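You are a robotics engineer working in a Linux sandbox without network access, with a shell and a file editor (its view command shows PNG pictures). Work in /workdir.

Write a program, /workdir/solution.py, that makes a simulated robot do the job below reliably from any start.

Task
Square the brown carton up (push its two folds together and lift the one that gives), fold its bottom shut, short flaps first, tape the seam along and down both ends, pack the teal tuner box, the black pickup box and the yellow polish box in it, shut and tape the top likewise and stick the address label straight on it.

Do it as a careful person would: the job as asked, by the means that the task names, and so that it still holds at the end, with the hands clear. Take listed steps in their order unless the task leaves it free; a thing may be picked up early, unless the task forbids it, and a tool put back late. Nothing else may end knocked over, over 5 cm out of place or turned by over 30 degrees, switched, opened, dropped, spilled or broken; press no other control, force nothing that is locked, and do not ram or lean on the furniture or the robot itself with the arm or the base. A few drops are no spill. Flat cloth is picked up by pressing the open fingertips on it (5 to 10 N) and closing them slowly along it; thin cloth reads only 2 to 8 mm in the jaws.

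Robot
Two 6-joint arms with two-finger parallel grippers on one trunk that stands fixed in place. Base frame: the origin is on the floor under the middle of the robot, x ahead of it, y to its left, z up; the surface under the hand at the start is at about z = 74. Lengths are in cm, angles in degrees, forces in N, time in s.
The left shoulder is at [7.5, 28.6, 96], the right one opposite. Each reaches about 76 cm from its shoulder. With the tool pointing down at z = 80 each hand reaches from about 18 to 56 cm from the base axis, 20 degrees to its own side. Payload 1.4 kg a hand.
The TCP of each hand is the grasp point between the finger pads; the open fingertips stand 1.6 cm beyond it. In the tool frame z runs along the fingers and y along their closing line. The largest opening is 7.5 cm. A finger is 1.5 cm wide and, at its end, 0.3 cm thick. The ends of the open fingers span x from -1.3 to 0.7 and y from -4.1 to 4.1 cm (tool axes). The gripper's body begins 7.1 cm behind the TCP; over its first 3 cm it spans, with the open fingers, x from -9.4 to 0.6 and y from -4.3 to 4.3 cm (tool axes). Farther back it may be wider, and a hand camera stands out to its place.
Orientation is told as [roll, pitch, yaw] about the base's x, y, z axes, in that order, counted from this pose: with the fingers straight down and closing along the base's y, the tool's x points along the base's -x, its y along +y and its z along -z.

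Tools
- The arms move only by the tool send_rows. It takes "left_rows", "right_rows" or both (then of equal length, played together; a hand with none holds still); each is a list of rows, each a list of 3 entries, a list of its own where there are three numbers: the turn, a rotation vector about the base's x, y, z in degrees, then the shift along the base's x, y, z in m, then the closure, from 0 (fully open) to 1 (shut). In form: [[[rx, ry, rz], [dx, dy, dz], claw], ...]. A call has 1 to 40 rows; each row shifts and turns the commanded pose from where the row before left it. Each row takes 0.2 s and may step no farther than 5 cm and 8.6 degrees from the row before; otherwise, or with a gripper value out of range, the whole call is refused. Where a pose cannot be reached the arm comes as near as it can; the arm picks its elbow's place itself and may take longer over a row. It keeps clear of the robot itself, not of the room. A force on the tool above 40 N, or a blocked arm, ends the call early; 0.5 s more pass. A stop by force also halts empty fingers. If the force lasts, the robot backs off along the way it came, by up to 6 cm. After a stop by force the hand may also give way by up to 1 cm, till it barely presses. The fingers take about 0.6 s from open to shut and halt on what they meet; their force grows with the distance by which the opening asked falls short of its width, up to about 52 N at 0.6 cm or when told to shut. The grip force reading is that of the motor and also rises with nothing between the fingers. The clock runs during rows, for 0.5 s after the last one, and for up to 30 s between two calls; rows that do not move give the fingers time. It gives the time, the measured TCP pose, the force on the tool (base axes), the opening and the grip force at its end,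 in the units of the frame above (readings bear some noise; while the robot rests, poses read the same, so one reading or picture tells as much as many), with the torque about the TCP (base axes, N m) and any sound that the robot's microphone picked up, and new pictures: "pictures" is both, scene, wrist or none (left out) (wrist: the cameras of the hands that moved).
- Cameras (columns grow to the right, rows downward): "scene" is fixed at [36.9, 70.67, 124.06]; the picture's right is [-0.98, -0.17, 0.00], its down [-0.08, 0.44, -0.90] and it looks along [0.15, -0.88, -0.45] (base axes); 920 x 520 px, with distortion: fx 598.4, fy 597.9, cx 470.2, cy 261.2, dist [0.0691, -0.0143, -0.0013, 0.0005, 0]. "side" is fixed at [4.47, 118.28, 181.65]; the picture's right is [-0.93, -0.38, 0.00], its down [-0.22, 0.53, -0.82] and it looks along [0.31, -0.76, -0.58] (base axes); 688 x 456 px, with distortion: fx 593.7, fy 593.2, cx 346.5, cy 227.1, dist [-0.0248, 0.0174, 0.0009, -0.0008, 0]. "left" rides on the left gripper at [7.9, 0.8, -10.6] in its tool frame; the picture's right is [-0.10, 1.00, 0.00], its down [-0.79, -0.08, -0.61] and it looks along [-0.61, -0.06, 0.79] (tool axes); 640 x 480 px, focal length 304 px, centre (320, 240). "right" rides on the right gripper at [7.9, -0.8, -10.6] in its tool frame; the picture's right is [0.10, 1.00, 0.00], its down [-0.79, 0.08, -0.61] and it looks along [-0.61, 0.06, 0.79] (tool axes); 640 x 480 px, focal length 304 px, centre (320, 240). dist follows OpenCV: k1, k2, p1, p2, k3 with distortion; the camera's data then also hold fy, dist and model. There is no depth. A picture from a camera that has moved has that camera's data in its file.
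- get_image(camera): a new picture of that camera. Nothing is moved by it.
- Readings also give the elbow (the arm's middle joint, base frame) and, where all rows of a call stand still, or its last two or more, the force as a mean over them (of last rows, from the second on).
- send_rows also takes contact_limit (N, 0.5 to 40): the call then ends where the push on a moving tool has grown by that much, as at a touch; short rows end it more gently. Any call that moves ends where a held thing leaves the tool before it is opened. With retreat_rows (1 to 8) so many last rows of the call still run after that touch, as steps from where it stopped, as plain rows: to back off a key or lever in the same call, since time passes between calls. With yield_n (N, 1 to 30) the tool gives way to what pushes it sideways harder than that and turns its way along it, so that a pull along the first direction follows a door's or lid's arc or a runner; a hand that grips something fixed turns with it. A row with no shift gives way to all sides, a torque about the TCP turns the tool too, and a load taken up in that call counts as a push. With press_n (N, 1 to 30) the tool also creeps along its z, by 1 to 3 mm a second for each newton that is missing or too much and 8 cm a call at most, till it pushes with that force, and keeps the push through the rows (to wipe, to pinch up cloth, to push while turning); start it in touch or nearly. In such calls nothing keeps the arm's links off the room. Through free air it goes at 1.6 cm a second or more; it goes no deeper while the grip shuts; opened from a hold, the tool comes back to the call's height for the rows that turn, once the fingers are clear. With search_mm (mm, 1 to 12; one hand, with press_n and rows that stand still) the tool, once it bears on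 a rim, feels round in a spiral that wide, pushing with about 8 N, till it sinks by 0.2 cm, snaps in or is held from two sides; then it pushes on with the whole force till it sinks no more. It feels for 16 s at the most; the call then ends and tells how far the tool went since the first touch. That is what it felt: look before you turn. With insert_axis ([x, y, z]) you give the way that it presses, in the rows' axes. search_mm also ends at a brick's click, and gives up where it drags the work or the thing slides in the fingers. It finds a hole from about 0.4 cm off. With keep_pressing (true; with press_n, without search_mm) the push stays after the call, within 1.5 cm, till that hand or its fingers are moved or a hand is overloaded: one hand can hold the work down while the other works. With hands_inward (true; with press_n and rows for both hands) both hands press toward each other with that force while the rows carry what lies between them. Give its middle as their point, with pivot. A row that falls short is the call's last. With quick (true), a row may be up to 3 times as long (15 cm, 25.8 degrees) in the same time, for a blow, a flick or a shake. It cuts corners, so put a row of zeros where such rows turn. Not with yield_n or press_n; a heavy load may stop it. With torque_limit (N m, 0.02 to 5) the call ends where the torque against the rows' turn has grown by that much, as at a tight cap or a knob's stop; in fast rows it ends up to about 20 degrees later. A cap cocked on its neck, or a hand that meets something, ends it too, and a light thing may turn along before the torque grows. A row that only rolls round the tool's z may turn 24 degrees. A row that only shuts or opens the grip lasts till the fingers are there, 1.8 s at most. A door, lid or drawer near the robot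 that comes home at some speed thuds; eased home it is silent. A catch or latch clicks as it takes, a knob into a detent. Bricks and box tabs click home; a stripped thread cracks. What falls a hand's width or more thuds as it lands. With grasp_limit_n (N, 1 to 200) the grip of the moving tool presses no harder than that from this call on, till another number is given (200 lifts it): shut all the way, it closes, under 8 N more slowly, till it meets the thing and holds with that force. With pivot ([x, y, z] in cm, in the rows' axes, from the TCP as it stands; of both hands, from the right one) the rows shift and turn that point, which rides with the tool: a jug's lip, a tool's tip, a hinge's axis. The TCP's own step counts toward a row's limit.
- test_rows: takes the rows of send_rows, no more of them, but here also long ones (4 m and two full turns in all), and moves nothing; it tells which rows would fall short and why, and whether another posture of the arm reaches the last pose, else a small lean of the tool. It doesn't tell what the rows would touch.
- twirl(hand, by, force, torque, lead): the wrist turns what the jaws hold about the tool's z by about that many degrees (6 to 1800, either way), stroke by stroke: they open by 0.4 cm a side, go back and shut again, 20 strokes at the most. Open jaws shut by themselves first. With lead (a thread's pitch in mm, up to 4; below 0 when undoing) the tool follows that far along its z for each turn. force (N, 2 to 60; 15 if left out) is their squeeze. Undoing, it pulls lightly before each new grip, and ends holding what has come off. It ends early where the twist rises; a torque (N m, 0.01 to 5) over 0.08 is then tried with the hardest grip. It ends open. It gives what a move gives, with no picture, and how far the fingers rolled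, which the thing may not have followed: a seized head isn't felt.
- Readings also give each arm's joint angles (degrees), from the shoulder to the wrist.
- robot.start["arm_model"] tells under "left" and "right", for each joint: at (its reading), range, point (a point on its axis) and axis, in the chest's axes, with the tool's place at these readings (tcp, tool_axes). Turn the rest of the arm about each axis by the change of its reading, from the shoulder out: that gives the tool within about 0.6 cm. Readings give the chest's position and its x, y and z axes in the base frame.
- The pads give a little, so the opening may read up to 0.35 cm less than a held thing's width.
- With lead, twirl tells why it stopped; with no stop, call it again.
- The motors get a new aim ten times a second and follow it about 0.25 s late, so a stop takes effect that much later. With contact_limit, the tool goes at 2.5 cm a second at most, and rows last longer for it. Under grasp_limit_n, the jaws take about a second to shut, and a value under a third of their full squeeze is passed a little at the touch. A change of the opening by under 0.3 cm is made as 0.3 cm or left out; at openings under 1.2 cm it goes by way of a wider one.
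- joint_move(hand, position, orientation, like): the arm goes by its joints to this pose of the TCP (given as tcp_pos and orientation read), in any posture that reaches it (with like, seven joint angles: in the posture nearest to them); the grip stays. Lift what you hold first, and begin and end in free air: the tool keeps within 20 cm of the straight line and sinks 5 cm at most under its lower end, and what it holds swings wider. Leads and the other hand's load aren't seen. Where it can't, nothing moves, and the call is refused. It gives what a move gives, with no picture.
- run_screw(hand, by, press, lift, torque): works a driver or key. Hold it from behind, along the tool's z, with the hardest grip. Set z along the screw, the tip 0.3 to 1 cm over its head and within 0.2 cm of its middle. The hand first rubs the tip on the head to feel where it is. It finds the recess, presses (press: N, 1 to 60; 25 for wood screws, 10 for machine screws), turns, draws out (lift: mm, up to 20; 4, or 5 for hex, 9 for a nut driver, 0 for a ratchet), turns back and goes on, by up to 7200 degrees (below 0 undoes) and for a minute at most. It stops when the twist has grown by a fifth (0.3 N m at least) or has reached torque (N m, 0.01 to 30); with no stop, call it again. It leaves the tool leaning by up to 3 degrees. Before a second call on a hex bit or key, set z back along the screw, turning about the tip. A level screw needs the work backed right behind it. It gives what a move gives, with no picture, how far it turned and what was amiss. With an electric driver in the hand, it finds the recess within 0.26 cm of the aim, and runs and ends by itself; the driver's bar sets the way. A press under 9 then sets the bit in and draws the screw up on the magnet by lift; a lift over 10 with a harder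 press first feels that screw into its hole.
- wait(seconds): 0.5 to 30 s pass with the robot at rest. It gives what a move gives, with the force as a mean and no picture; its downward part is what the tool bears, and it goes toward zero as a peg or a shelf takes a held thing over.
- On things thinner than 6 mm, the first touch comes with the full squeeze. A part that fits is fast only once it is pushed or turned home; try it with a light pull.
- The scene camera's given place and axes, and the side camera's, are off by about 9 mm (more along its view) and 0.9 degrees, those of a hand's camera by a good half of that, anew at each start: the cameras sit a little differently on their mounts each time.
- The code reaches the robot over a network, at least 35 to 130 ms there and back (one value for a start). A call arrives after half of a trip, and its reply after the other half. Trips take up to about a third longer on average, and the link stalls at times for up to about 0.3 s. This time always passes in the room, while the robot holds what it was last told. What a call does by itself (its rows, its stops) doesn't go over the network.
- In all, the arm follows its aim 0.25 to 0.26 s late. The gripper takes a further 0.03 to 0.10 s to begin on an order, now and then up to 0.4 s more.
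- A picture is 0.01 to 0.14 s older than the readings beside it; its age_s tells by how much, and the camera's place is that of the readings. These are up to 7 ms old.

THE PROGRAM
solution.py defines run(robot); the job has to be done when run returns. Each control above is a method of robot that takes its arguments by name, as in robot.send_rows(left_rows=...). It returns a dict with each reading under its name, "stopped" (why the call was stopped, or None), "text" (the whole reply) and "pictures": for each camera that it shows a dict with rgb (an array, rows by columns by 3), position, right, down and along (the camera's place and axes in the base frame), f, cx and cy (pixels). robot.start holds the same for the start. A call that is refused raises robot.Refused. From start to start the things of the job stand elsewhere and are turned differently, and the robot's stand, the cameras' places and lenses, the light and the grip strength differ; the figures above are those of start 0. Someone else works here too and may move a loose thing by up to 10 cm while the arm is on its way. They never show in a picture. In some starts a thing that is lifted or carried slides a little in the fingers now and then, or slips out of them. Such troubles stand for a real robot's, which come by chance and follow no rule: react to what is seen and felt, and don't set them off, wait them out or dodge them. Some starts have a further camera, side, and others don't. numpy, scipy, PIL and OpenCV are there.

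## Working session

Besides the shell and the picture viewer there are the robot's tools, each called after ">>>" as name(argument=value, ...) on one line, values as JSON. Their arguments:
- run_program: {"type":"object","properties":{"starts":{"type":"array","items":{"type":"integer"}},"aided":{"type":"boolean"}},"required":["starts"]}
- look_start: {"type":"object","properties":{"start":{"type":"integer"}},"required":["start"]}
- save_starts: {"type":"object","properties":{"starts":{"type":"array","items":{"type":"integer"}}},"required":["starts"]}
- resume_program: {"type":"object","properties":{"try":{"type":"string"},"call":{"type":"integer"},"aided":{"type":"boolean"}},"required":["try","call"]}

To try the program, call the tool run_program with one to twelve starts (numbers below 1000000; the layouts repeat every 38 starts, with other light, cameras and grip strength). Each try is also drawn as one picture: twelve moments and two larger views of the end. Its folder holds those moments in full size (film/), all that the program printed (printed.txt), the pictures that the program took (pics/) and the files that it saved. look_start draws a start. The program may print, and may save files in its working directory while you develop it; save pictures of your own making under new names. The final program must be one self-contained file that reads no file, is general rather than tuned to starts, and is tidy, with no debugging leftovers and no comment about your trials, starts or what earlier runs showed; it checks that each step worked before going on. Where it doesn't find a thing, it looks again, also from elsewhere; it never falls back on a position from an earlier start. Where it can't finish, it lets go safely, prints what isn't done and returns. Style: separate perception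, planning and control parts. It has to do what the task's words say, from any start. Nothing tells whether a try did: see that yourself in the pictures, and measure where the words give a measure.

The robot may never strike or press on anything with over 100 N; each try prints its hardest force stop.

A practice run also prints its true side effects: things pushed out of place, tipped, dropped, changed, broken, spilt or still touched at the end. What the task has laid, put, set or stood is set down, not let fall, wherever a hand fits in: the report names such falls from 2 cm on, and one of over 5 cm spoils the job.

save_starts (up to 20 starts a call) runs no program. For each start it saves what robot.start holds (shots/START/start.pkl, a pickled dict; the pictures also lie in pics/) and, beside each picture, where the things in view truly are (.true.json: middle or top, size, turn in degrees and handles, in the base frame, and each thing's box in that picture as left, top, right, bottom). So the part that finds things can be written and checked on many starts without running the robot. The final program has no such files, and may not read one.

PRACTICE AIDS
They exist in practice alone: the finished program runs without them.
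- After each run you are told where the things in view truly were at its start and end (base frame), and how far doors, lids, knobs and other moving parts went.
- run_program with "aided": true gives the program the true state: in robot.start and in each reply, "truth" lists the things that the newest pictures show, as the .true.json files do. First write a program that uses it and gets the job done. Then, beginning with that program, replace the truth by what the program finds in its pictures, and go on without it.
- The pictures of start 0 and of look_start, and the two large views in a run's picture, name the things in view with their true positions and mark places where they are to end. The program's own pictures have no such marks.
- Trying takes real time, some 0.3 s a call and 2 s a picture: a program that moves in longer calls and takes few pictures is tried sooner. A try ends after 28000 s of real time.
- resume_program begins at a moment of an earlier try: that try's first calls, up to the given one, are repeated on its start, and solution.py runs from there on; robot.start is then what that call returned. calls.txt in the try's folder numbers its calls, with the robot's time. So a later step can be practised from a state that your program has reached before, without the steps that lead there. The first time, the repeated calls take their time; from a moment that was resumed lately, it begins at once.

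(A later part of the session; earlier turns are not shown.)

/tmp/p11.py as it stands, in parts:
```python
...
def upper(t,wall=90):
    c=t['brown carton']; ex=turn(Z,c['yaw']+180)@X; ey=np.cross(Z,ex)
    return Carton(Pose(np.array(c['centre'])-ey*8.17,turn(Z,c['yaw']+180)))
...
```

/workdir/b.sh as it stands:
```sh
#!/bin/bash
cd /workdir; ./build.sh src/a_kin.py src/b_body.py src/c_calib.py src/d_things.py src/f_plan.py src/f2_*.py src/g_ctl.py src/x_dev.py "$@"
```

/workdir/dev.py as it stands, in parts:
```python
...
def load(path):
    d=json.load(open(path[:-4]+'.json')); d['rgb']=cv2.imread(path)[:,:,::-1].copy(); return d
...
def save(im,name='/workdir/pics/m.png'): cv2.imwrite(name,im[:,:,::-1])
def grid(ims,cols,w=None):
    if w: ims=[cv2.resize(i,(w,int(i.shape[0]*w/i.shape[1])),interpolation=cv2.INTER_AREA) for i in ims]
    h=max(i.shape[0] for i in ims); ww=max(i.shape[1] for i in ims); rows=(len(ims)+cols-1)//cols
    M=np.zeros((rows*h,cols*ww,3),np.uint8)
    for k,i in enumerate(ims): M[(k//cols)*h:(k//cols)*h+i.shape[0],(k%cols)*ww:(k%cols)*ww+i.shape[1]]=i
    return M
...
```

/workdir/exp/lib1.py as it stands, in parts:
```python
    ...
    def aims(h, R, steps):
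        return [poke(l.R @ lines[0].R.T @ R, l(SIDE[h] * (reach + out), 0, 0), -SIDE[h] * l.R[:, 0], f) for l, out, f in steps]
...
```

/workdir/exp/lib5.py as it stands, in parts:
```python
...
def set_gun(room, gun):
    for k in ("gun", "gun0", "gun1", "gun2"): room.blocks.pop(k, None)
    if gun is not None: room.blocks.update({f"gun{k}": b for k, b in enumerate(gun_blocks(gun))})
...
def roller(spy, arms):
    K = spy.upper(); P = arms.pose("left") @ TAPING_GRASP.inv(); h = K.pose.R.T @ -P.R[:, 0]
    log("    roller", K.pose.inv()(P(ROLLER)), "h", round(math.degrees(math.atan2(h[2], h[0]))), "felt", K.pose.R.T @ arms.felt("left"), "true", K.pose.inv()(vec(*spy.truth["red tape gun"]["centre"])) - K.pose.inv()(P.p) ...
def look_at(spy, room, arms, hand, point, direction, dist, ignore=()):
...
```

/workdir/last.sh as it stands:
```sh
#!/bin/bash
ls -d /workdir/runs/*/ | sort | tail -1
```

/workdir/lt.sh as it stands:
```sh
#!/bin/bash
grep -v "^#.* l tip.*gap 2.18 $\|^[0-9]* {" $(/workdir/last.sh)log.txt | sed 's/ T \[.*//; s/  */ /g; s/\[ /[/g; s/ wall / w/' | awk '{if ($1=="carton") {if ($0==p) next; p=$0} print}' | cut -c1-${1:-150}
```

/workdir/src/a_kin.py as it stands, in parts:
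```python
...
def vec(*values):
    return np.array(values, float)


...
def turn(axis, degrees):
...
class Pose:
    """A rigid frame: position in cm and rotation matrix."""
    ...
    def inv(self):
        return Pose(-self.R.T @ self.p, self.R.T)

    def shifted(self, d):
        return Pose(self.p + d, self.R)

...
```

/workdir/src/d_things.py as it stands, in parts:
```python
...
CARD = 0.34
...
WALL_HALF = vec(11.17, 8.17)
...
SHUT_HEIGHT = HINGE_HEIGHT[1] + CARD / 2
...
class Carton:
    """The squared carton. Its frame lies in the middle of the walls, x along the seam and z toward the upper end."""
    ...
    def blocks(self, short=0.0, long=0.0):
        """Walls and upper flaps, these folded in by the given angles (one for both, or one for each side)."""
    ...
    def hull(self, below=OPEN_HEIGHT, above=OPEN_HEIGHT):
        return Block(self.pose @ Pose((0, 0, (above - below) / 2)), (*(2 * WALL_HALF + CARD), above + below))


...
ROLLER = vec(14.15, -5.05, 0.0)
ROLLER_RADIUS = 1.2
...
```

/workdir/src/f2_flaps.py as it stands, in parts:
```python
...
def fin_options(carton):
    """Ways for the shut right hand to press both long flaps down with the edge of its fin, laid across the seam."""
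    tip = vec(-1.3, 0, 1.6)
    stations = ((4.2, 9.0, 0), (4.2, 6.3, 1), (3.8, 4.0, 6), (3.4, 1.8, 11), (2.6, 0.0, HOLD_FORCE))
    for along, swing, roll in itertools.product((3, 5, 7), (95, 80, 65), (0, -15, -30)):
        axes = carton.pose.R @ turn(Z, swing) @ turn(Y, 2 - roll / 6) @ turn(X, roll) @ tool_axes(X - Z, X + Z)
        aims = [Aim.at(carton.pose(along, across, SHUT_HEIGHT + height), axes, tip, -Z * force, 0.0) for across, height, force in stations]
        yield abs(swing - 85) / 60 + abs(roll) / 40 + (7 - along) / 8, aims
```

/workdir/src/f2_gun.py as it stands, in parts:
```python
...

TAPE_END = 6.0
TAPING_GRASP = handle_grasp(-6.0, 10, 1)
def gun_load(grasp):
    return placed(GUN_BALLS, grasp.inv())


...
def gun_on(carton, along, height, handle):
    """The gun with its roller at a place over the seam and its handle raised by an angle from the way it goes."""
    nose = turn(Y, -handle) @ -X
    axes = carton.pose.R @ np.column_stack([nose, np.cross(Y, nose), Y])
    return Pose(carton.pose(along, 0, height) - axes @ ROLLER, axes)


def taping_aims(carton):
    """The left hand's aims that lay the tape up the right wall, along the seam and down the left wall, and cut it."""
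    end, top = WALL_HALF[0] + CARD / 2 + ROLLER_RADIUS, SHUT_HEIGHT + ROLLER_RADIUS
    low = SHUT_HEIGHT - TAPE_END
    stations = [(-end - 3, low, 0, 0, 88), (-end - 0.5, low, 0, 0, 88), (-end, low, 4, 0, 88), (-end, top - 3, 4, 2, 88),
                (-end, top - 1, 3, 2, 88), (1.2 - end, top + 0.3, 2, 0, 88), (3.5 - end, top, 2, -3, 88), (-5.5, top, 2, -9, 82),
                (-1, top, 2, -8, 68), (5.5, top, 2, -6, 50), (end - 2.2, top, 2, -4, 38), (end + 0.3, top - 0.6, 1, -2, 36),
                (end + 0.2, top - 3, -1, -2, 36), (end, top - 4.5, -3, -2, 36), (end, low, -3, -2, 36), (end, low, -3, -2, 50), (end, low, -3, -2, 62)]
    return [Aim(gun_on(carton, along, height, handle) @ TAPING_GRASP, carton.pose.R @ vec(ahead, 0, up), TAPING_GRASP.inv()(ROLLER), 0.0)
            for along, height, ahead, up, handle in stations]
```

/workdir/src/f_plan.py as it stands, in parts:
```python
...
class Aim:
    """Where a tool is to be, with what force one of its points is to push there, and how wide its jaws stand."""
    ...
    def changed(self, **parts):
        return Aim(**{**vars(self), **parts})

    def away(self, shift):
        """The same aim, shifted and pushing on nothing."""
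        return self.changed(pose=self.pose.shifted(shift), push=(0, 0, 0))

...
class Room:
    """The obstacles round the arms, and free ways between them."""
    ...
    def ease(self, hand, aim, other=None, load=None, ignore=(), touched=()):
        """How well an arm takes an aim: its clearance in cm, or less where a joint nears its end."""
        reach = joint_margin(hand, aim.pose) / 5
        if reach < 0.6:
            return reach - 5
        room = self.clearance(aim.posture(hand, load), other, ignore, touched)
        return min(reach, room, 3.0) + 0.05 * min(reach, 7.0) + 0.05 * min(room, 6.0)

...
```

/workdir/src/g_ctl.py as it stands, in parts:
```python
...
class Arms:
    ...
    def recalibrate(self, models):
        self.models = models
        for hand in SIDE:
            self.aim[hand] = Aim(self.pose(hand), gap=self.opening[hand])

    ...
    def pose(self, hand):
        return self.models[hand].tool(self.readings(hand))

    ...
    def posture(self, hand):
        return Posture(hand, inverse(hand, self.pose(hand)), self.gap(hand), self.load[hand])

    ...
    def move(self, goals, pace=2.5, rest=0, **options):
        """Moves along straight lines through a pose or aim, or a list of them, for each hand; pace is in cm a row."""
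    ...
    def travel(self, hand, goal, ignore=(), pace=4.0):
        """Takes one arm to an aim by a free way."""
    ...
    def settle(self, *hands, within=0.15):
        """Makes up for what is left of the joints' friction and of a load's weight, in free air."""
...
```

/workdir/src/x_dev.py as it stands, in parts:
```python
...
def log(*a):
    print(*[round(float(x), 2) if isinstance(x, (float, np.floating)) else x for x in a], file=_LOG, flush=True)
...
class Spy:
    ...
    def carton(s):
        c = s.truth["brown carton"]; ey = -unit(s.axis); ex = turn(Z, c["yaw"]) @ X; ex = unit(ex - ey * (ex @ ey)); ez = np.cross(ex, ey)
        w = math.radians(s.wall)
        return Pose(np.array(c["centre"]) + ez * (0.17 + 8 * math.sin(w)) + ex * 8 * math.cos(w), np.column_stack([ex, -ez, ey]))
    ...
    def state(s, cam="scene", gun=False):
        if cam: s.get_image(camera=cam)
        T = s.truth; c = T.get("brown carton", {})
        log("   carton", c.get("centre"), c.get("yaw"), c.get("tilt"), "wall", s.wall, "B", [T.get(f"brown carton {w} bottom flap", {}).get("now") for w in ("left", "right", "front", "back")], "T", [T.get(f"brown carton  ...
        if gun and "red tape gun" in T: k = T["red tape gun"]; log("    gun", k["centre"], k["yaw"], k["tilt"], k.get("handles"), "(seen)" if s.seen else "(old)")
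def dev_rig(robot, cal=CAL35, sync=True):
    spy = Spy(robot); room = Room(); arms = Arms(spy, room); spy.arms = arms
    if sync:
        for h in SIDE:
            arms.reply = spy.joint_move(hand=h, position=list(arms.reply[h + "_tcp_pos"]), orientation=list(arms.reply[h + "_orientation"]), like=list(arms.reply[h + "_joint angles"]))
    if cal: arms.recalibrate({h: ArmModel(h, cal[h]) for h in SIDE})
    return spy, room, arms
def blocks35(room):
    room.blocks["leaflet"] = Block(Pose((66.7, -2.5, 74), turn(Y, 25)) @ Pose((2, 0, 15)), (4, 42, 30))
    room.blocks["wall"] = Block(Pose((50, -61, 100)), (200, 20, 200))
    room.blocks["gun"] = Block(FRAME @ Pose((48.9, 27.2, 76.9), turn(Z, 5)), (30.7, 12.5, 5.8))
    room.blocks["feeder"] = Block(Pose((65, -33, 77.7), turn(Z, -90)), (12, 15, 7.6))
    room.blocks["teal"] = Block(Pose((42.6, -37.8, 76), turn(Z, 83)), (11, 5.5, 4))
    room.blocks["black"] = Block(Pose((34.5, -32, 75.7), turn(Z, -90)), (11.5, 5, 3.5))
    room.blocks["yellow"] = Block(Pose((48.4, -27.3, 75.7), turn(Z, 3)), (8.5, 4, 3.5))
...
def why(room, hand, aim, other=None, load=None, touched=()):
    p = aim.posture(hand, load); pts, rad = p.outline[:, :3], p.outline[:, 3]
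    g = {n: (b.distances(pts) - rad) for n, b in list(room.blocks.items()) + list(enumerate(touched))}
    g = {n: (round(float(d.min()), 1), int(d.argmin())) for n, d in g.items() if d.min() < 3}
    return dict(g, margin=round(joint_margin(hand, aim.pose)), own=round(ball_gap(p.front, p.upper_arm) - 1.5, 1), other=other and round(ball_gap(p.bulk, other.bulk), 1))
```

View /tmp/m.png

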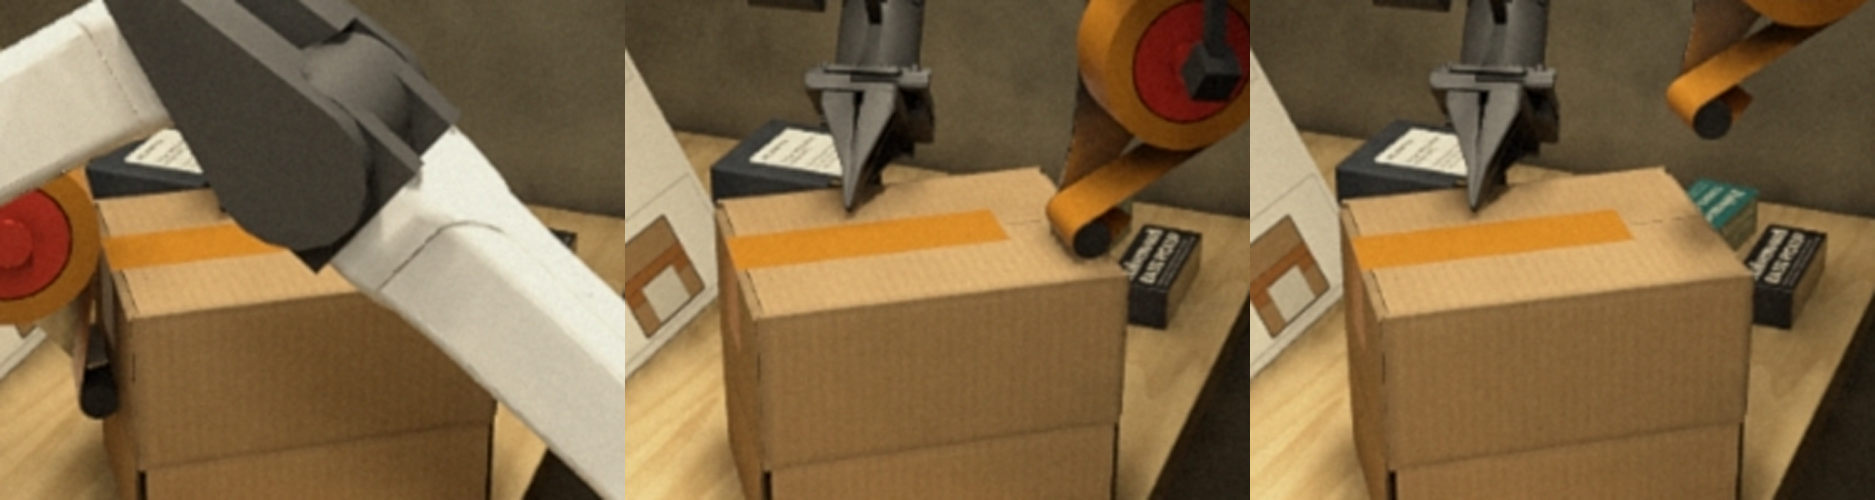

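```bash
cd /workdir && cat > exp/e31.py <<'E'
def run(robot):
    spy, room, arms = dev_rig(robot); blocks35(room); set_gun(room, None)
    arms.opening["left"] = 0; arms.recalibrate(arms.models)
    arms.load["left"] = gun_load(TAPING_GRASP); arms.weight["left"] = (3.0, TAPING_GRASP.inv()(0.5, -1, 0))
    spy.state(); K = spy.upper(); room.blocks["carton"] = K.hull(above=5.5)
    r = arms.aim["right"].changed(point=vec(-1.3, 0, 1.6)); arms.move({"right": r.changed(push=-Z * 18)}, pace=0.8)
    ey, ex = K.pose.R[:, 1], K.pose.R[:, 0]; end, top = WALL_HALF[0] + CARD / 2 + ROLLER_RADIUS, SHUT_HEIGHT + ROLLER_RADIUS
    def at(x, z, fx, fz, h, y=0): return Aim(gun_on(K, x, z, h).shifted(ey * y) @ TAPING_GRASP, ex * fx + Z * fz, TAPING_GRASP.inv()(ROLLER), 0)
    log(why(room, "left", at(-end - 2, -2, 0, 0, 88), arms.posture("right"), arms.load["left"]))
    arms.move({"left": [at(-end - 2, 10, 0, 0, 88), at(-end - 2, -2, 0, 0, 88), at(-end - 0.5, -2, 0, 0, 88)]}, pace=1.5); arms.settle("left")
    S = [(-end, z, 8, 0) for z in (-2, -1, 0, 1, 2, 3, 4)] + [(-end, 4.8, 7, 0), (-end - 0.3, 4.8, 0, 0), (-end - 0.3, top + 0.6, 0, 0), (-10.2, top + 0.6, 0, 0), (-10.2, top, 0, -9), (-8, top, 0, -9), (-5, top, 0, -9)]
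    for s in S:
        arms.move({"left": at(*s, 88)}, pace=0.7); log("station", s); roller(spy, arms)
    arms.move({"left": at(-5, top + 8, 0, 0, 88)}); spy.state(); spy.state("right")
    arms.travel("left", Aim(gun_on(K, 0, 14, 60).shifted(ey * 16) @ TAPING_GRASP, gap=0))
    arms.move({"right": arms.aim["right"].away(Z * 8)})
    look_at(spy, room, arms, "right", K.pose(-11.3, 0, 3), ex - Z * 0.8, 18)
E
./b.sh exp/lib5.py exp/e31.py && GAP=2.18 python3 mock.py runs/061_start35; head -3 /tmp/mock/log.txt; tail -1 runs/061*/calls.txt
```

```text
mock ok; robot time 33 cpu 0
   carton [37.6, 6.4, 87.1] -145.1 90 wall 89.7 B [90.0, 90.0, 90.1, 90.3] T [1.0, -0.0, 0.0, None]
#4 t318 r tip [47.03 -4.98 87.33] [ -4.  26. -81.] F [-2.  0. 17.] gap 2.18 
{'carton': (1.9, 339), 'margin': 47, 'own': 23.7, 'other': 3.8}
227 316.8 s get_image
```

>>> resume_program(try="runs/061_start35", call=227, aided=true)

```text
start 35: the program ran to its end; ended at 350 s after 28 calls; force stops 0; side effects: post gun is still touched; picture: runs/062_start35/film.png
truly, at the start (base frame, cm): brown carton middle [46.5, 5.5, 74.2], turned -90.0 degrees; teal tuner box middle [42.6, -37.8, 76.0], turned 83.0 degrees; brown carton inside top [42.0, 5.5, 82.3], turned -90.0 degrees; black pickup box middle [34.5, -32.0, 75.7], turned -90.0 degrees; yellow polish box middle [48.4, -27.3, 75.7], turned 3.0 degrees; address label middle [63.5, -33.0, 81.5], turned -90.0 degrees; brown carton front bottom flap middle [37.4, 5.5, 74.2], turned to 0.0 degrees (shut 90.0, open 0.0); brown carton left bottom flap middle [37.8, 8.5, 74.8], turned to 0.0 degrees (shut 90.0, open 0.0); brown carton back bottom flap middle [37.4, -10.5, 75.1], turned to 0.0 degrees (shut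 90.0, open 0.0); brown carton left wall middle [46.5, 8.5, 74.8], turned to 2.0 degrees (shut 90.0, open 0.0); brown carton back wall middle [46.5, -10.5, 75.1], turned to 178.0 degrees (shut 90.0, open 0.0); brown carton back top flap middle [55.6, -10.5, 75.1], turned to 0.0 degrees (shut 90.0, open 0.0); brown carton left top flap middle [55.2, 8.5, 74.8], turned to 0.0 degrees (shut 90.0, open 0.0); brown carton front top flap middle [55.6, 5.5, 74.2], turned to 0.0 degrees (shut 90.0, open 0.0); red tape gun middle [48.9, 27.2, 76.9], turned 5.0 degrees; label feeder middle [66.1, -33.0, 77.7], turned -90.0 degrees
truly, at the end (base frame, cm): brown carton middle [37.8, 6.6, 87.1], turned -145.0 degrees; teal tuner box middle [42.6, -37.8, 76.0], turned 83.0 degrees; brown carton inside top [42.5, 0.0, 91.6], turned -145.0 degrees; black pickup box middle [34.5, -32.0, 75.7], turned -90.0 degrees; yellow polish box middle [48.5, -28.6, 75.7], turned -1.0 degrees; address label middle [63.5, -33.0, 81.5], turned -90.0 degrees; brown carton right bottom flap middle [36.7, -4.2, 91.8], turned to 90.0 degrees (shut 90.0, open 0.0); red tape gun middle [34.7, 15.4, 115.7], turned -148.0 degrees; brown carton right wall middle [33.4, -6.6, 87.1], turned to 89.6 degrees (shut 90.0, open 0.0); brown carton front bottom flap middle [40.2, 3.3, 92.2], turned to 90.0 degrees (shut 90.0, open 0.0); brown carton back bottom flap middle [44.9, -3.4, 92.2], turned to 90.3 degrees (shut 90.0, open 0.0); brown carton right top flap middle [33.4, -6.5, 78.4], turned to -0.0 degrees (shut 90.0, open 0.0); brown carton back wall middle [47.2, -6.7, 87.1], turned to 90.4 degrees (shut 90.0, open 0.0); brown carton left bottom flap middle [48.3, 4.1, 91.8], turned to 90.0 degrees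 (shut 90.0, open 0.0); brown carton front top flap middle [37.8, 6.6, 78.0], turned to -0.1 degrees (shut 90.0, open 0.0); brown carton back top flap middle [47.2, -6.6, 78.0], turned to 1.6 degrees (shut 90.0, open 0.0)
truly, parts that move: brown carton front bottom flap turns from 90 (shut) to 0 (open) degrees: 0 at the start, 0 to 90.2 on the way, 90 at the end; brown carton left bottom flap turns from 90 (shut) to 0 (open) degrees: 0 at the start, 0 to 90 on the way, 90 at the end; brown carton back bottom flap turns from 90 (shut) to 0 (open) degrees: 0 at the start, 0 to 90.3 on the way, 90.3 at the end; brown carton left wall turns from 90 (shut) to 0 (open) degrees: 2 at the start, 2 to 89.7 on the way, 89.6 at the end; brown carton back wall turns from 90 (shut) to 0 (open) degrees: 178 at the start, 90.3 to 178 on the way, 90.4 at the end; brown carton back top flap turns from 90 (shut) to 0 (open) degrees: 0 at the start, 0 to 1.6 on the way, 1.6 at the end; brown carton left top flap turns from 90 (shut) to 0 (open) degrees: 0 at the start, 0 to 1.1 on the way, 1 at the end; brown carton front top flap turns from 90 (shut) to 0 (open) degrees: 0 at the start, -0.9 to 0.8 on the way, -0.1 at the end
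```

```bash
cd /workdir && ./lt.sh | sed 's/ true .*//' | tr '\n' '|' | sed 's/station/\nS/g; s/PUSH/\nP/g' | cut -c1-150; P=$(./last.sh)pics; python3 - <<E
exec(open('/workdir/dev.py').read())
S=sorted(glob.glob('$P/*right.png'))
save(grid([load(s)['rgb'] for s in S],2),'/tmp/m.png')
E
```

```text
 carton [37.5, 6.5, 87.1] -145.1 90 w89.7 B [90.0, 90.0, 90.0, 90.3]|#4 t320 r tip [46.93 -1.76 92.05] [-2. 40. -80.] F [0. 0. 18.] gap 0.0 |{'carton'
S (np.float64(-12.54), -2, 8, 0)| roller [-11.52 0.17 -1.88] h 89 felt [7.06 -0.81 -0.84]|
S (np.float64(-12.54), -1, 8, 0)| roller [-11.48 0.26 -1.17] h 89 felt [6.34 2.88 4.01]|
S (np.float64(-12.54), 0, 8, 0)| roller [-11.59 0.18 -0.08] h 89 felt [6.7 1.22 1.94]| ['heard: rip']|
S (np.float64(-12.54), 1, 8, 0)| roller [-11.48 0.12 0.93] h 89 felt [6.56 1.53 2.16]| ['heard: rip']|
S (np.float64(-12.54), 2, 8, 0)| roller [-11.52 0.13 1.97] h 89 felt [6.85 0.23 0.59]|
S (np.float64(-12.54), 3, 8, 0)| roller [-11.53 0.18 2.83] h 89 felt [6.45 2.34 3.36]| ['heard: rip']|
S (np.float64(-12.54), 4, 8, 0)| roller [-11.55 0.11 3.86] h 89 felt [6.44 2.51 3.4 ]|
S (np.float64(-12.54), 4.8, 7, 0)| roller [-11.57 0.04 4.68] h 89 felt [5.37 2.79 3.61]|
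S (np.float64(-12.84), 4.8, 0, 0)| roller [-12.78 0.1 4.74] h 88 felt [-0.09 -1.04 -0.85]|
S (np.float64(-12.84), 7.069999999999999, 0, 0)| roller [-12.8 0.11 6.97] h 88 felt [-0.33 0.81 1.45]|
S (-10.2, 7.069999999999999, 0, 0)| roller [-10.23 0.2 6.89] h 88 felt [-0.15 0.49 1.32]| ['heard: rip']|
S (-10.2, 6.47, 0, -9)| roller [-10.14 0.05 6.42] h 88 felt [0.23 -1.98 -12.11]| ['heard: rip']|
S (-8, 6.47, 0, -9)| roller [-8.74 -0.27 6.4 ] h 87 felt [0.3 4.05 -5.41]| ['heard: rip']|
S (-5, 6.47, 0, -9)| roller [-5.9 -0.26 6.32] h 87 felt [0.6 2.68 -7.15]| carton [37.6, 6.5, 87.1] -145.1 90 w89.6 B [90.0, 90.0, 90.0, 90.3]| ['heard
```

View /tmp/m.png

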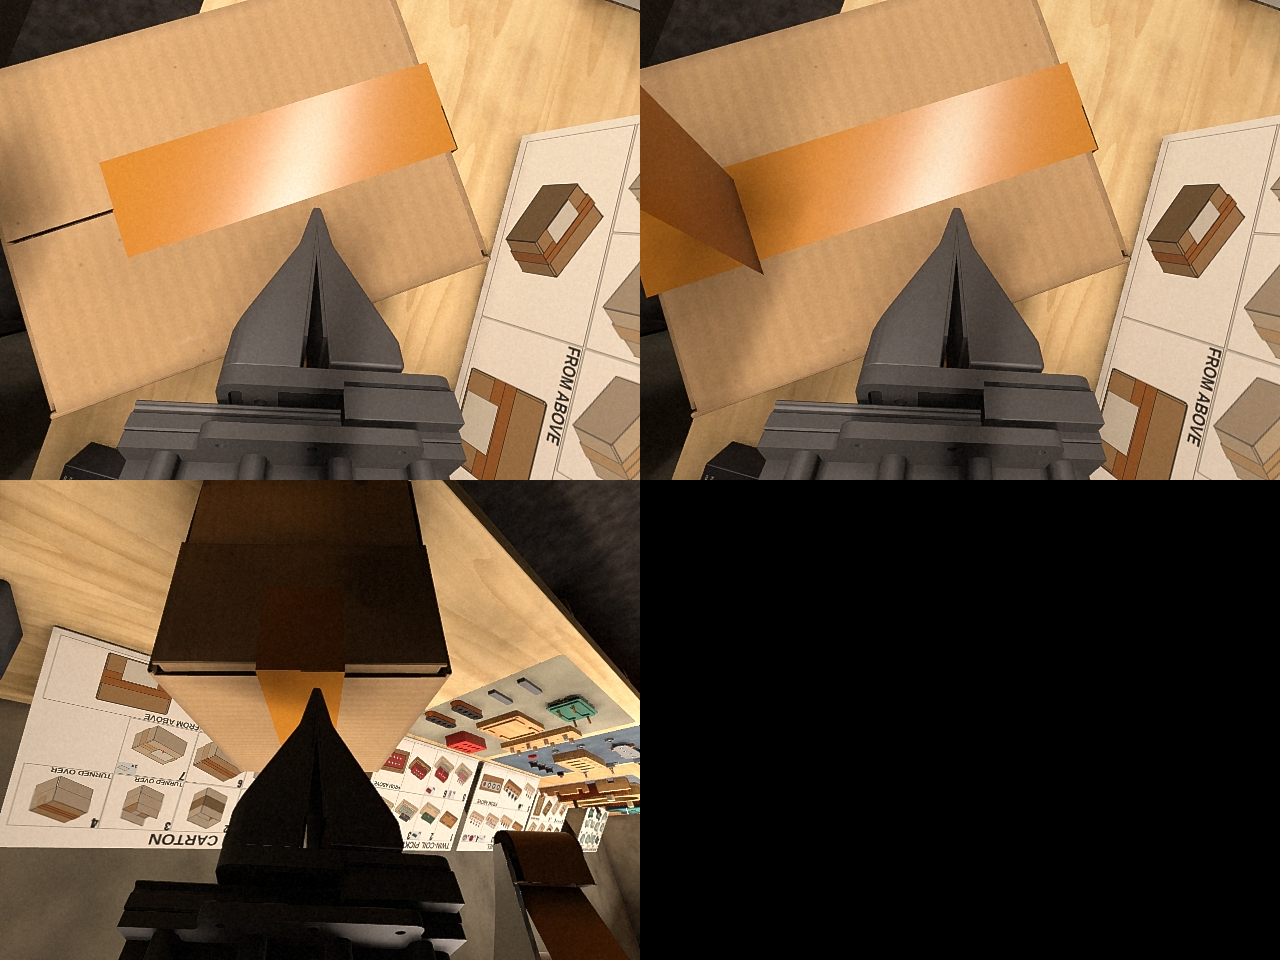

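```bash
cd /workdir
python3 - <<'E'
s=open('src/f2_gun.py').read()
s=s[:s.index("def taping_aims")]+'''def roller_aim(carton, along, height, handle, ahead=0.0, up=0.0):
    """The left hand's aim that puts the roller at a place over the seam and presses it ahead and up."""
    return Aim(gun_on(carton, along, height, handle) @ TAPING_GRASP, carton.pose.R @ vec(ahead, 0, up), TAPING_GRASP.inv()(ROLLER), 0.0)


def taping_strokes(carton):
    """The aims of the strokes that lay the tape up the right wall, along the seam and down the left wall, and cut it."""
    end, top, press = WALL_HALF[0] + CARD / 2 + ROLLER_RADIUS, SHUT_HEIGHT + ROLLER_RADIUS, TAPE_FORCE
    strokes = {"near": [(-end - 3, 0.6, 88), (-end - 0.6, 0.6, 88)],
               "start": [(-end, 0.6, 88, press)],
               "up": [(-end, 0.2, 88, press), (-end, 4.4, 88, press)],
               "over": [(-end - 0.4, 4.4, 88), (-end - 0.4, top + 0.8, 88), (-10, top + 0.8, 88), (-10, top, 88, 0, -press - 2),
                        (-6.8, top, 86, 0, -press - 2)],
               "along": [(-1, top, 68, 0, -press - 1), (5, top, 52, 0, -press), (9.9, top, 42, 0, -press)],
               "down": [(9.9, top + 0.7, 42), (end + 0.7, top + 0.7, 38), (end + 0.6, 4.3, 36), (end, 4.3, 36, -press), (end, 0.3, 36, -press)],
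               "cut": [(end, -0.7, 38, -4), (end, -0.7, 58, -4), (end + 3, -0.2, 52)]}
    return {name: [roller_aim(carton, *station) for station in stations] for name, stations in strokes.items()}
'''
s=s.replace("TAPE_END = 6.0","TAPE_FORCE = 8.0")
open('src/f2_gun.py','w').write(s)
s=open('src/f2_flaps.py').read()
s=s.replace("itertools.product((3, 5, 7), (95, 80, 65), (0, -15, -30))","itertools.product((1, 4, 7), (95, 80, 65, 50), (0, -15, -30))").replace("+ (7 - along) / 8","+ abs(along - 3) / 12")
open('src/f2_flaps.py','w').write(s)
E
cat > /tmp/scan1.py <<'E'
exec(open('/workdir/dev.py').read())
import time
ld=gun_load(TAPING_GRASP)
z=float(sys.argv[1])
for x in (34,38,42,46,50):
  for y in (-2,2,6):
    out=[]
    for hd in (20,28,36,44):
        room=Room(); K=Carton(Pose((x,y,z),turn(Z,hd))); S=taping_strokes(K)
        first=[a for n in ('near','start','up','over') for a in S[n]]; rest=[a for n in ('along','down','cut') for a in S[n]]
        eL=min(room.ease('left',a,None,ld) for a in first+rest)
        if eL<0: out.append(f"L{eL:5.1f}      "); continue
        Lp=[a.posture('left',ld) for a in first[1:8:2]+first[-1:]]
        best=max((min(room.ease('right',aims[-1],p) for p in Lp),k) for k,(pen,aims) in enumerate(fin_options(K)))
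        out.append(f"L{eL:4.1f} R{best[0]:4.1f}/{best[1]:2d}")
    print(z,x,y,' | '.join(out),flush=True)
E
(python3 /tmp/scan1.py 87.1 > /tmp/s1.txt &  python3 /tmp/scan1.py 79.3 > /tmp/s2.txt; wait); cat /tmp/s1.txt /tmp/s2.txt
```

```text
87.1 34 -2 L -0.7       | L 0.1 R 3.6/13 | L -0.3       | L -0.3      
87.1 34 2 L -0.7       | L 0.1 R 3.6/13 | L 0.6 R 3.5/26 | L -0.0      
87.1 34 6 L -0.8       | L 0.1 R 3.6/25 | L 1.3 R 3.6/13 | L 0.5 R 3.4/29
87.1 38 -2 L-23.0       | L 3.2 R 3.5/26 | L 2.9 R 3.5/16 | L 3.0 R 1.5/17
87.1 38 2 L-23.0       | L 3.0 R 3.6/13 | L 3.5 R 3.5/26 | L 3.0 R 2.7/16
87.1 38 6 L-23.0       | L 2.4 R 3.5/13 | L 3.5 R 3.4/28 | L 3.5 R 3.4/16
87.1 42 -2 L-23.0       | L-23.0       | L 3.5 R 2.9/16 | L 3.6 R 1.0/ 4
87.1 42 2 L-23.0       | L-23.0       | L 3.4 R 3.4/16 | L 3.6 R 1.9/17
87.1 42 6 L-23.0       | L-23.0       | L 2.8 R 3.4/29 | L 3.5 R 2.2/18
87.1 46 -2 L-23.0       | L-23.0       | L-23.0       | L 3.5 R 0.7/ 4
87.1 46 2 L-23.0       | L-23.0       | L-23.0       | L 3.5 R 1.0/17
87.1 46 6 L-23.0       | L-23.0       | L-23.0       | L 3.3 R 1.6/17
87.1 50 -2 L-23.0       | L-23.0       | L-23.0       | L -4.9      
87.1 50 2 L-23.0       | L-23.0       | L-23.0       | L-23.0      
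87.1 50 6 L-23.0       | L-23.0       | L-23.0       | L-23.0      
79.3 34 -2 L -4.3       | L -3.7       | L -3.1       | L -2.0      
79.3 34 2 L -4.4       | L -3.8       | L -3.2       | L -2.0      
79.3 34 6 L -4.4       | L -3.8       | L -3.2       | L -2.0      
79.3 38 -2 L -2.9       | L -1.6       | L -0.1       | L 1.8 R 1.9/17
79.3 38 2 L -3.0       | L -1.7       | L -0.2       | L 1.8 R 2.8/16
79.3 38 6 L -4.5       | L -1.7       | L -0.2       | L 1.7 R 3.4/16
79.3 42 -2 L-23.0       | L 1.8 R 3.4/29 | L 3.4 R 3.2/16 | L 3.5 R 1.0/ 4
79.3 42 2 L-23.0       | L 1.7 R 3.5/26 | L 3.4 R 3.4/29 | L 3.5 R 2.1/16
79.3 42 6 L-23.0       | L 1.2 R 3.4/26 | L 3.4 R 3.4/29 | L 3.4 R 3.1/16
79.3 46 -2 L-23.0       | L-23.0       | L 2.3 R 2.5/16 | L 3.5 R 1.0/ 4
79.3 46 2 L-23.0       | L-23.0       | L 2.0 R 3.4/16 | L 3.5 R 1.4/17
79.3 46 6 L-23.0       | L-23.0       | L 1.5 R 3.4/29 | L 3.4 R 1.8/17
79.3 50 -2 L-23.0       | L-23.0       | L-23.0       | L 2.9 R 0.5/ 6
79.3 50 2 L-23.0       | L-23.0       | L-23.0       | L 2.6 R 0.7/ 4
79.3 50 6 L-23.0       | L-23.0       | L-23.0       | L 2.0 R 1.1/17
```

```bash
cd /workdir; ls; wc -l src/*.py exp/lib5.py; cat b.sh; cat src/a_kin.py
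```

```text
__pycache__
b.sh
build.sh
dev.py
exp
last.sh
lg.sh
log.txt
lt.sh
mock.py
mont.py
pics
runs
shots
solution.py
src
start0
tools_summary.py
  158 src/a_kin.py
   72 src/b_body.py
  201 src/c_calib.py
   57 src/d_things.py
   63 src/f2_flaps.py
   54 src/f2_gun.py
  143 src/f_plan.py
  159 src/g_ctl.py
   89 src/x_dev.py
   85 exp/lib5.py
 1081 total
#!/bin/bash
cd /workdir; ./build.sh src/a_kin.py src/b_body.py src/c_calib.py src/d_things.py src/f_plan.py src/f2_*.py src/g_ctl.py src/x_dev.py "$@"
import itertools
import math
import numpy as np
import cv2
from scipy.spatial.distance import cdist
from scipy.spatial.transform import Rotation
from scipy.optimize import least_squares

# ---------------------------------------------------------------- geometry

X, Y, Z = np.eye(3)
TABLE_Z = 74.0
TOOL_DOWN = np.diag([-1.0, 1.0, -1.0])


def vec(*values):
    return np.array(values, float)


def unit(v):
    return np.asarray(v, float) / np.linalg.norm(v)


def turn(axis, degrees):
    x, y, z = axis
    n = math.sqrt(x * x + y * y + z * z)
    x, y, z = x / n, y / n, z / n
    c, s = math.cos(math.radians(degrees)), math.sin(math.radians(degrees))
    k = 1 - c
    return np.array([[c + x * x * k, x * y * k - z * s, x * z * k + y * s],
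                     [x * y * k + z * s, c + y * y * k, y * z * k - x * s],
                     [x * z * k - y * s, y * z * k + x * s, c + z * z * k]])


def rotvec(R):
    return Rotation.from_matrix(R).as_rotvec(degrees=True)


def from_rotvec(v):
    return Rotation.from_rotvec(v, degrees=True).as_matrix()


def from_rpy(rpy):
    return Rotation.from_euler("xyz", rpy, degrees=True).as_matrix() @ TOOL_DOWN


def to_rpy(R):
    return Rotation.from_matrix(R @ TOOL_DOWN).as_euler("xyz", degrees=True)


def tool_axes(along, camera_side):
    """Tool orientation with the fingers along one direction and the camera toward another."""
    z = unit(along)
    x = unit(camera_side - z * np.dot(camera_side, z))
    return np.column_stack([x, np.cross(z, x), z])


def wrap(degrees, period=360.0):
    return (degrees + period / 2) % period - period / 2


class Pose:
    """A rigid frame: position in cm and rotation matrix."""

    def __init__(self, p=(0, 0, 0), R=None):
        self.p = np.array(p, float)
        self.R = np.eye(3) if R is None else np.array(R, float)

    def __matmul__(self, other):
        return Pose(self.p + self.R @ other.p, self.R @ other.R)

    def __call__(self, *points):
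        pts = np.asarray(points[0] if len(points) == 1 else points, float)
        return pts @ self.R.T + self.p

    def inv(self):
        return Pose(-self.R.T @ self.p, self.R.T)

    def shifted(self, d):
        return Pose(self.p + d, self.R)

    def advanced(self, d):
        return Pose(self.p + self.R[:, 2] * d, self.R)

    def turned(self, axis, degrees, about=None):
        T = turn(axis, degrees)
        about = self.p if about is None else about
        return Pose(about + T @ (self.p - about), T @ self.R)

    def toward(self, other, s):
        return Pose(self.p + s * (other.p - self.p), from_rotvec(s * rotvec(other.R @ self.R.T)) @ self.R)

    def gap(self, other):
        return np.linalg.norm(self.p - other.p), np.linalg.norm(rotvec(other.R @ self.R.T))

    @property
    def yaw(self):
        return math.degrees(math.atan2(self.R[1, 0], self.R[0, 0]))


# ---------------------------------------------------------------- arm kinematics

JOINT_LOW = vec(-148, -88, 2, -88, 2, -118)
JOINT_HIGH = vec(173, 118, 175, 88, 178, 118)
SHOULDER_OUT, SHOULDER_Z, UPPER_ARM, FOREARM, FOREARM_BEND, WRIST_LINK = 2.0, 96.0, 26.4, 25.22, 13.76, 7.4
WRIST_IN_TOOL = vec(-4.4, 0.0, -16.65)
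SIDE = {"left": 1.0, "right": -1.0}


def arm_base(hand):
    return vec(6.0, 30.0 * SIDE[hand], SHOULDER_Z)


def arm_points(hand, q):
    """Shoulder, elbow, the two wrist joints and the tool pose at the joint angles q."""
    s = SIDE[hand]
    heading = turn(Z, -s * q[0])
    shoulder = arm_base(hand) + heading @ X * SHOULDER_OUT
    elbow = shoulder + heading @ turn(Y, q[1]) @ Z * UPPER_ARM
    wrist = elbow + heading @ turn(Y, q[1] + q[2] - FOREARM_BEND) @ Z * FOREARM
    link = heading @ turn(Y, q[1] + q[2] + q[3])
    centre = wrist + link @ Z * WRIST_LINK
    R = link @ turn(X, -s * (q[4] - 90)) @ turn(Z, -s * q[5])
    return shoulder, elbow, wrist, centre, Pose(centre - R @ WRIST_IN_TOOL, R)


def forward(hand, q):
    return arm_points(hand, q)[-1]


def inverse(hand, pose):
    """Joint angles of the elbow-up posture for a tool pose, or None beyond the arm's length."""
    s = SIDE[hand]
    w = pose(WRIST_IN_TOOL) - arm_base(hand)
    azimuth = math.degrees(math.atan2(w[1], w[0]))
    local = turn(Z, -azimuth) @ pose.R
    pitch = math.degrees(math.atan2(local[0, 2], local[2, 2])) % 360
    rest = turn(Y, -pitch) @ local
    swing = math.degrees(math.atan2(-rest[1, 2], rest[2, 2]))
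    roll = math.degrees(math.atan2(-rest[0, 1], rest[0, 0]))
    r = math.hypot(w[0], w[1]) - SHOULDER_OUT - WRIST_LINK * math.sin(math.radians(pitch))
    h = w[2] - WRIST_LINK * math.cos(math.radians(pitch))
    c = (r * r + h * h - UPPER_ARM ** 2 - FOREARM ** 2) / (2 * UPPER_ARM * FOREARM)
    if abs(c) > 1:
        return None
    bend = math.acos(c)
    q2 = math.degrees(math.atan2(r, h) - math.atan2(FOREARM * math.sin(bend), UPPER_ARM + FOREARM * c))
    q3 = math.degrees(bend) + FOREARM_BEND
    return vec(-s * azimuth, q2, q3, pitch - q2 - q3, 90 - s * swing, -s * roll)


def joint_margin(hand, pose):
    """Degrees by which a pose stays inside the joint ranges (5 for each cm of reach left); negative beyond them."""
    q = inverse(hand, pose)
    if q is None:
        return -90.0
    stretch = 5 * (UPPER_ARM + FOREARM) * (1 - math.cos(math.radians(q[2] - FOREARM_BEND) / 2))
    return float(min((q - JOINT_LOW).min(), (JOINT_HIGH - q).min(), stretch))
```

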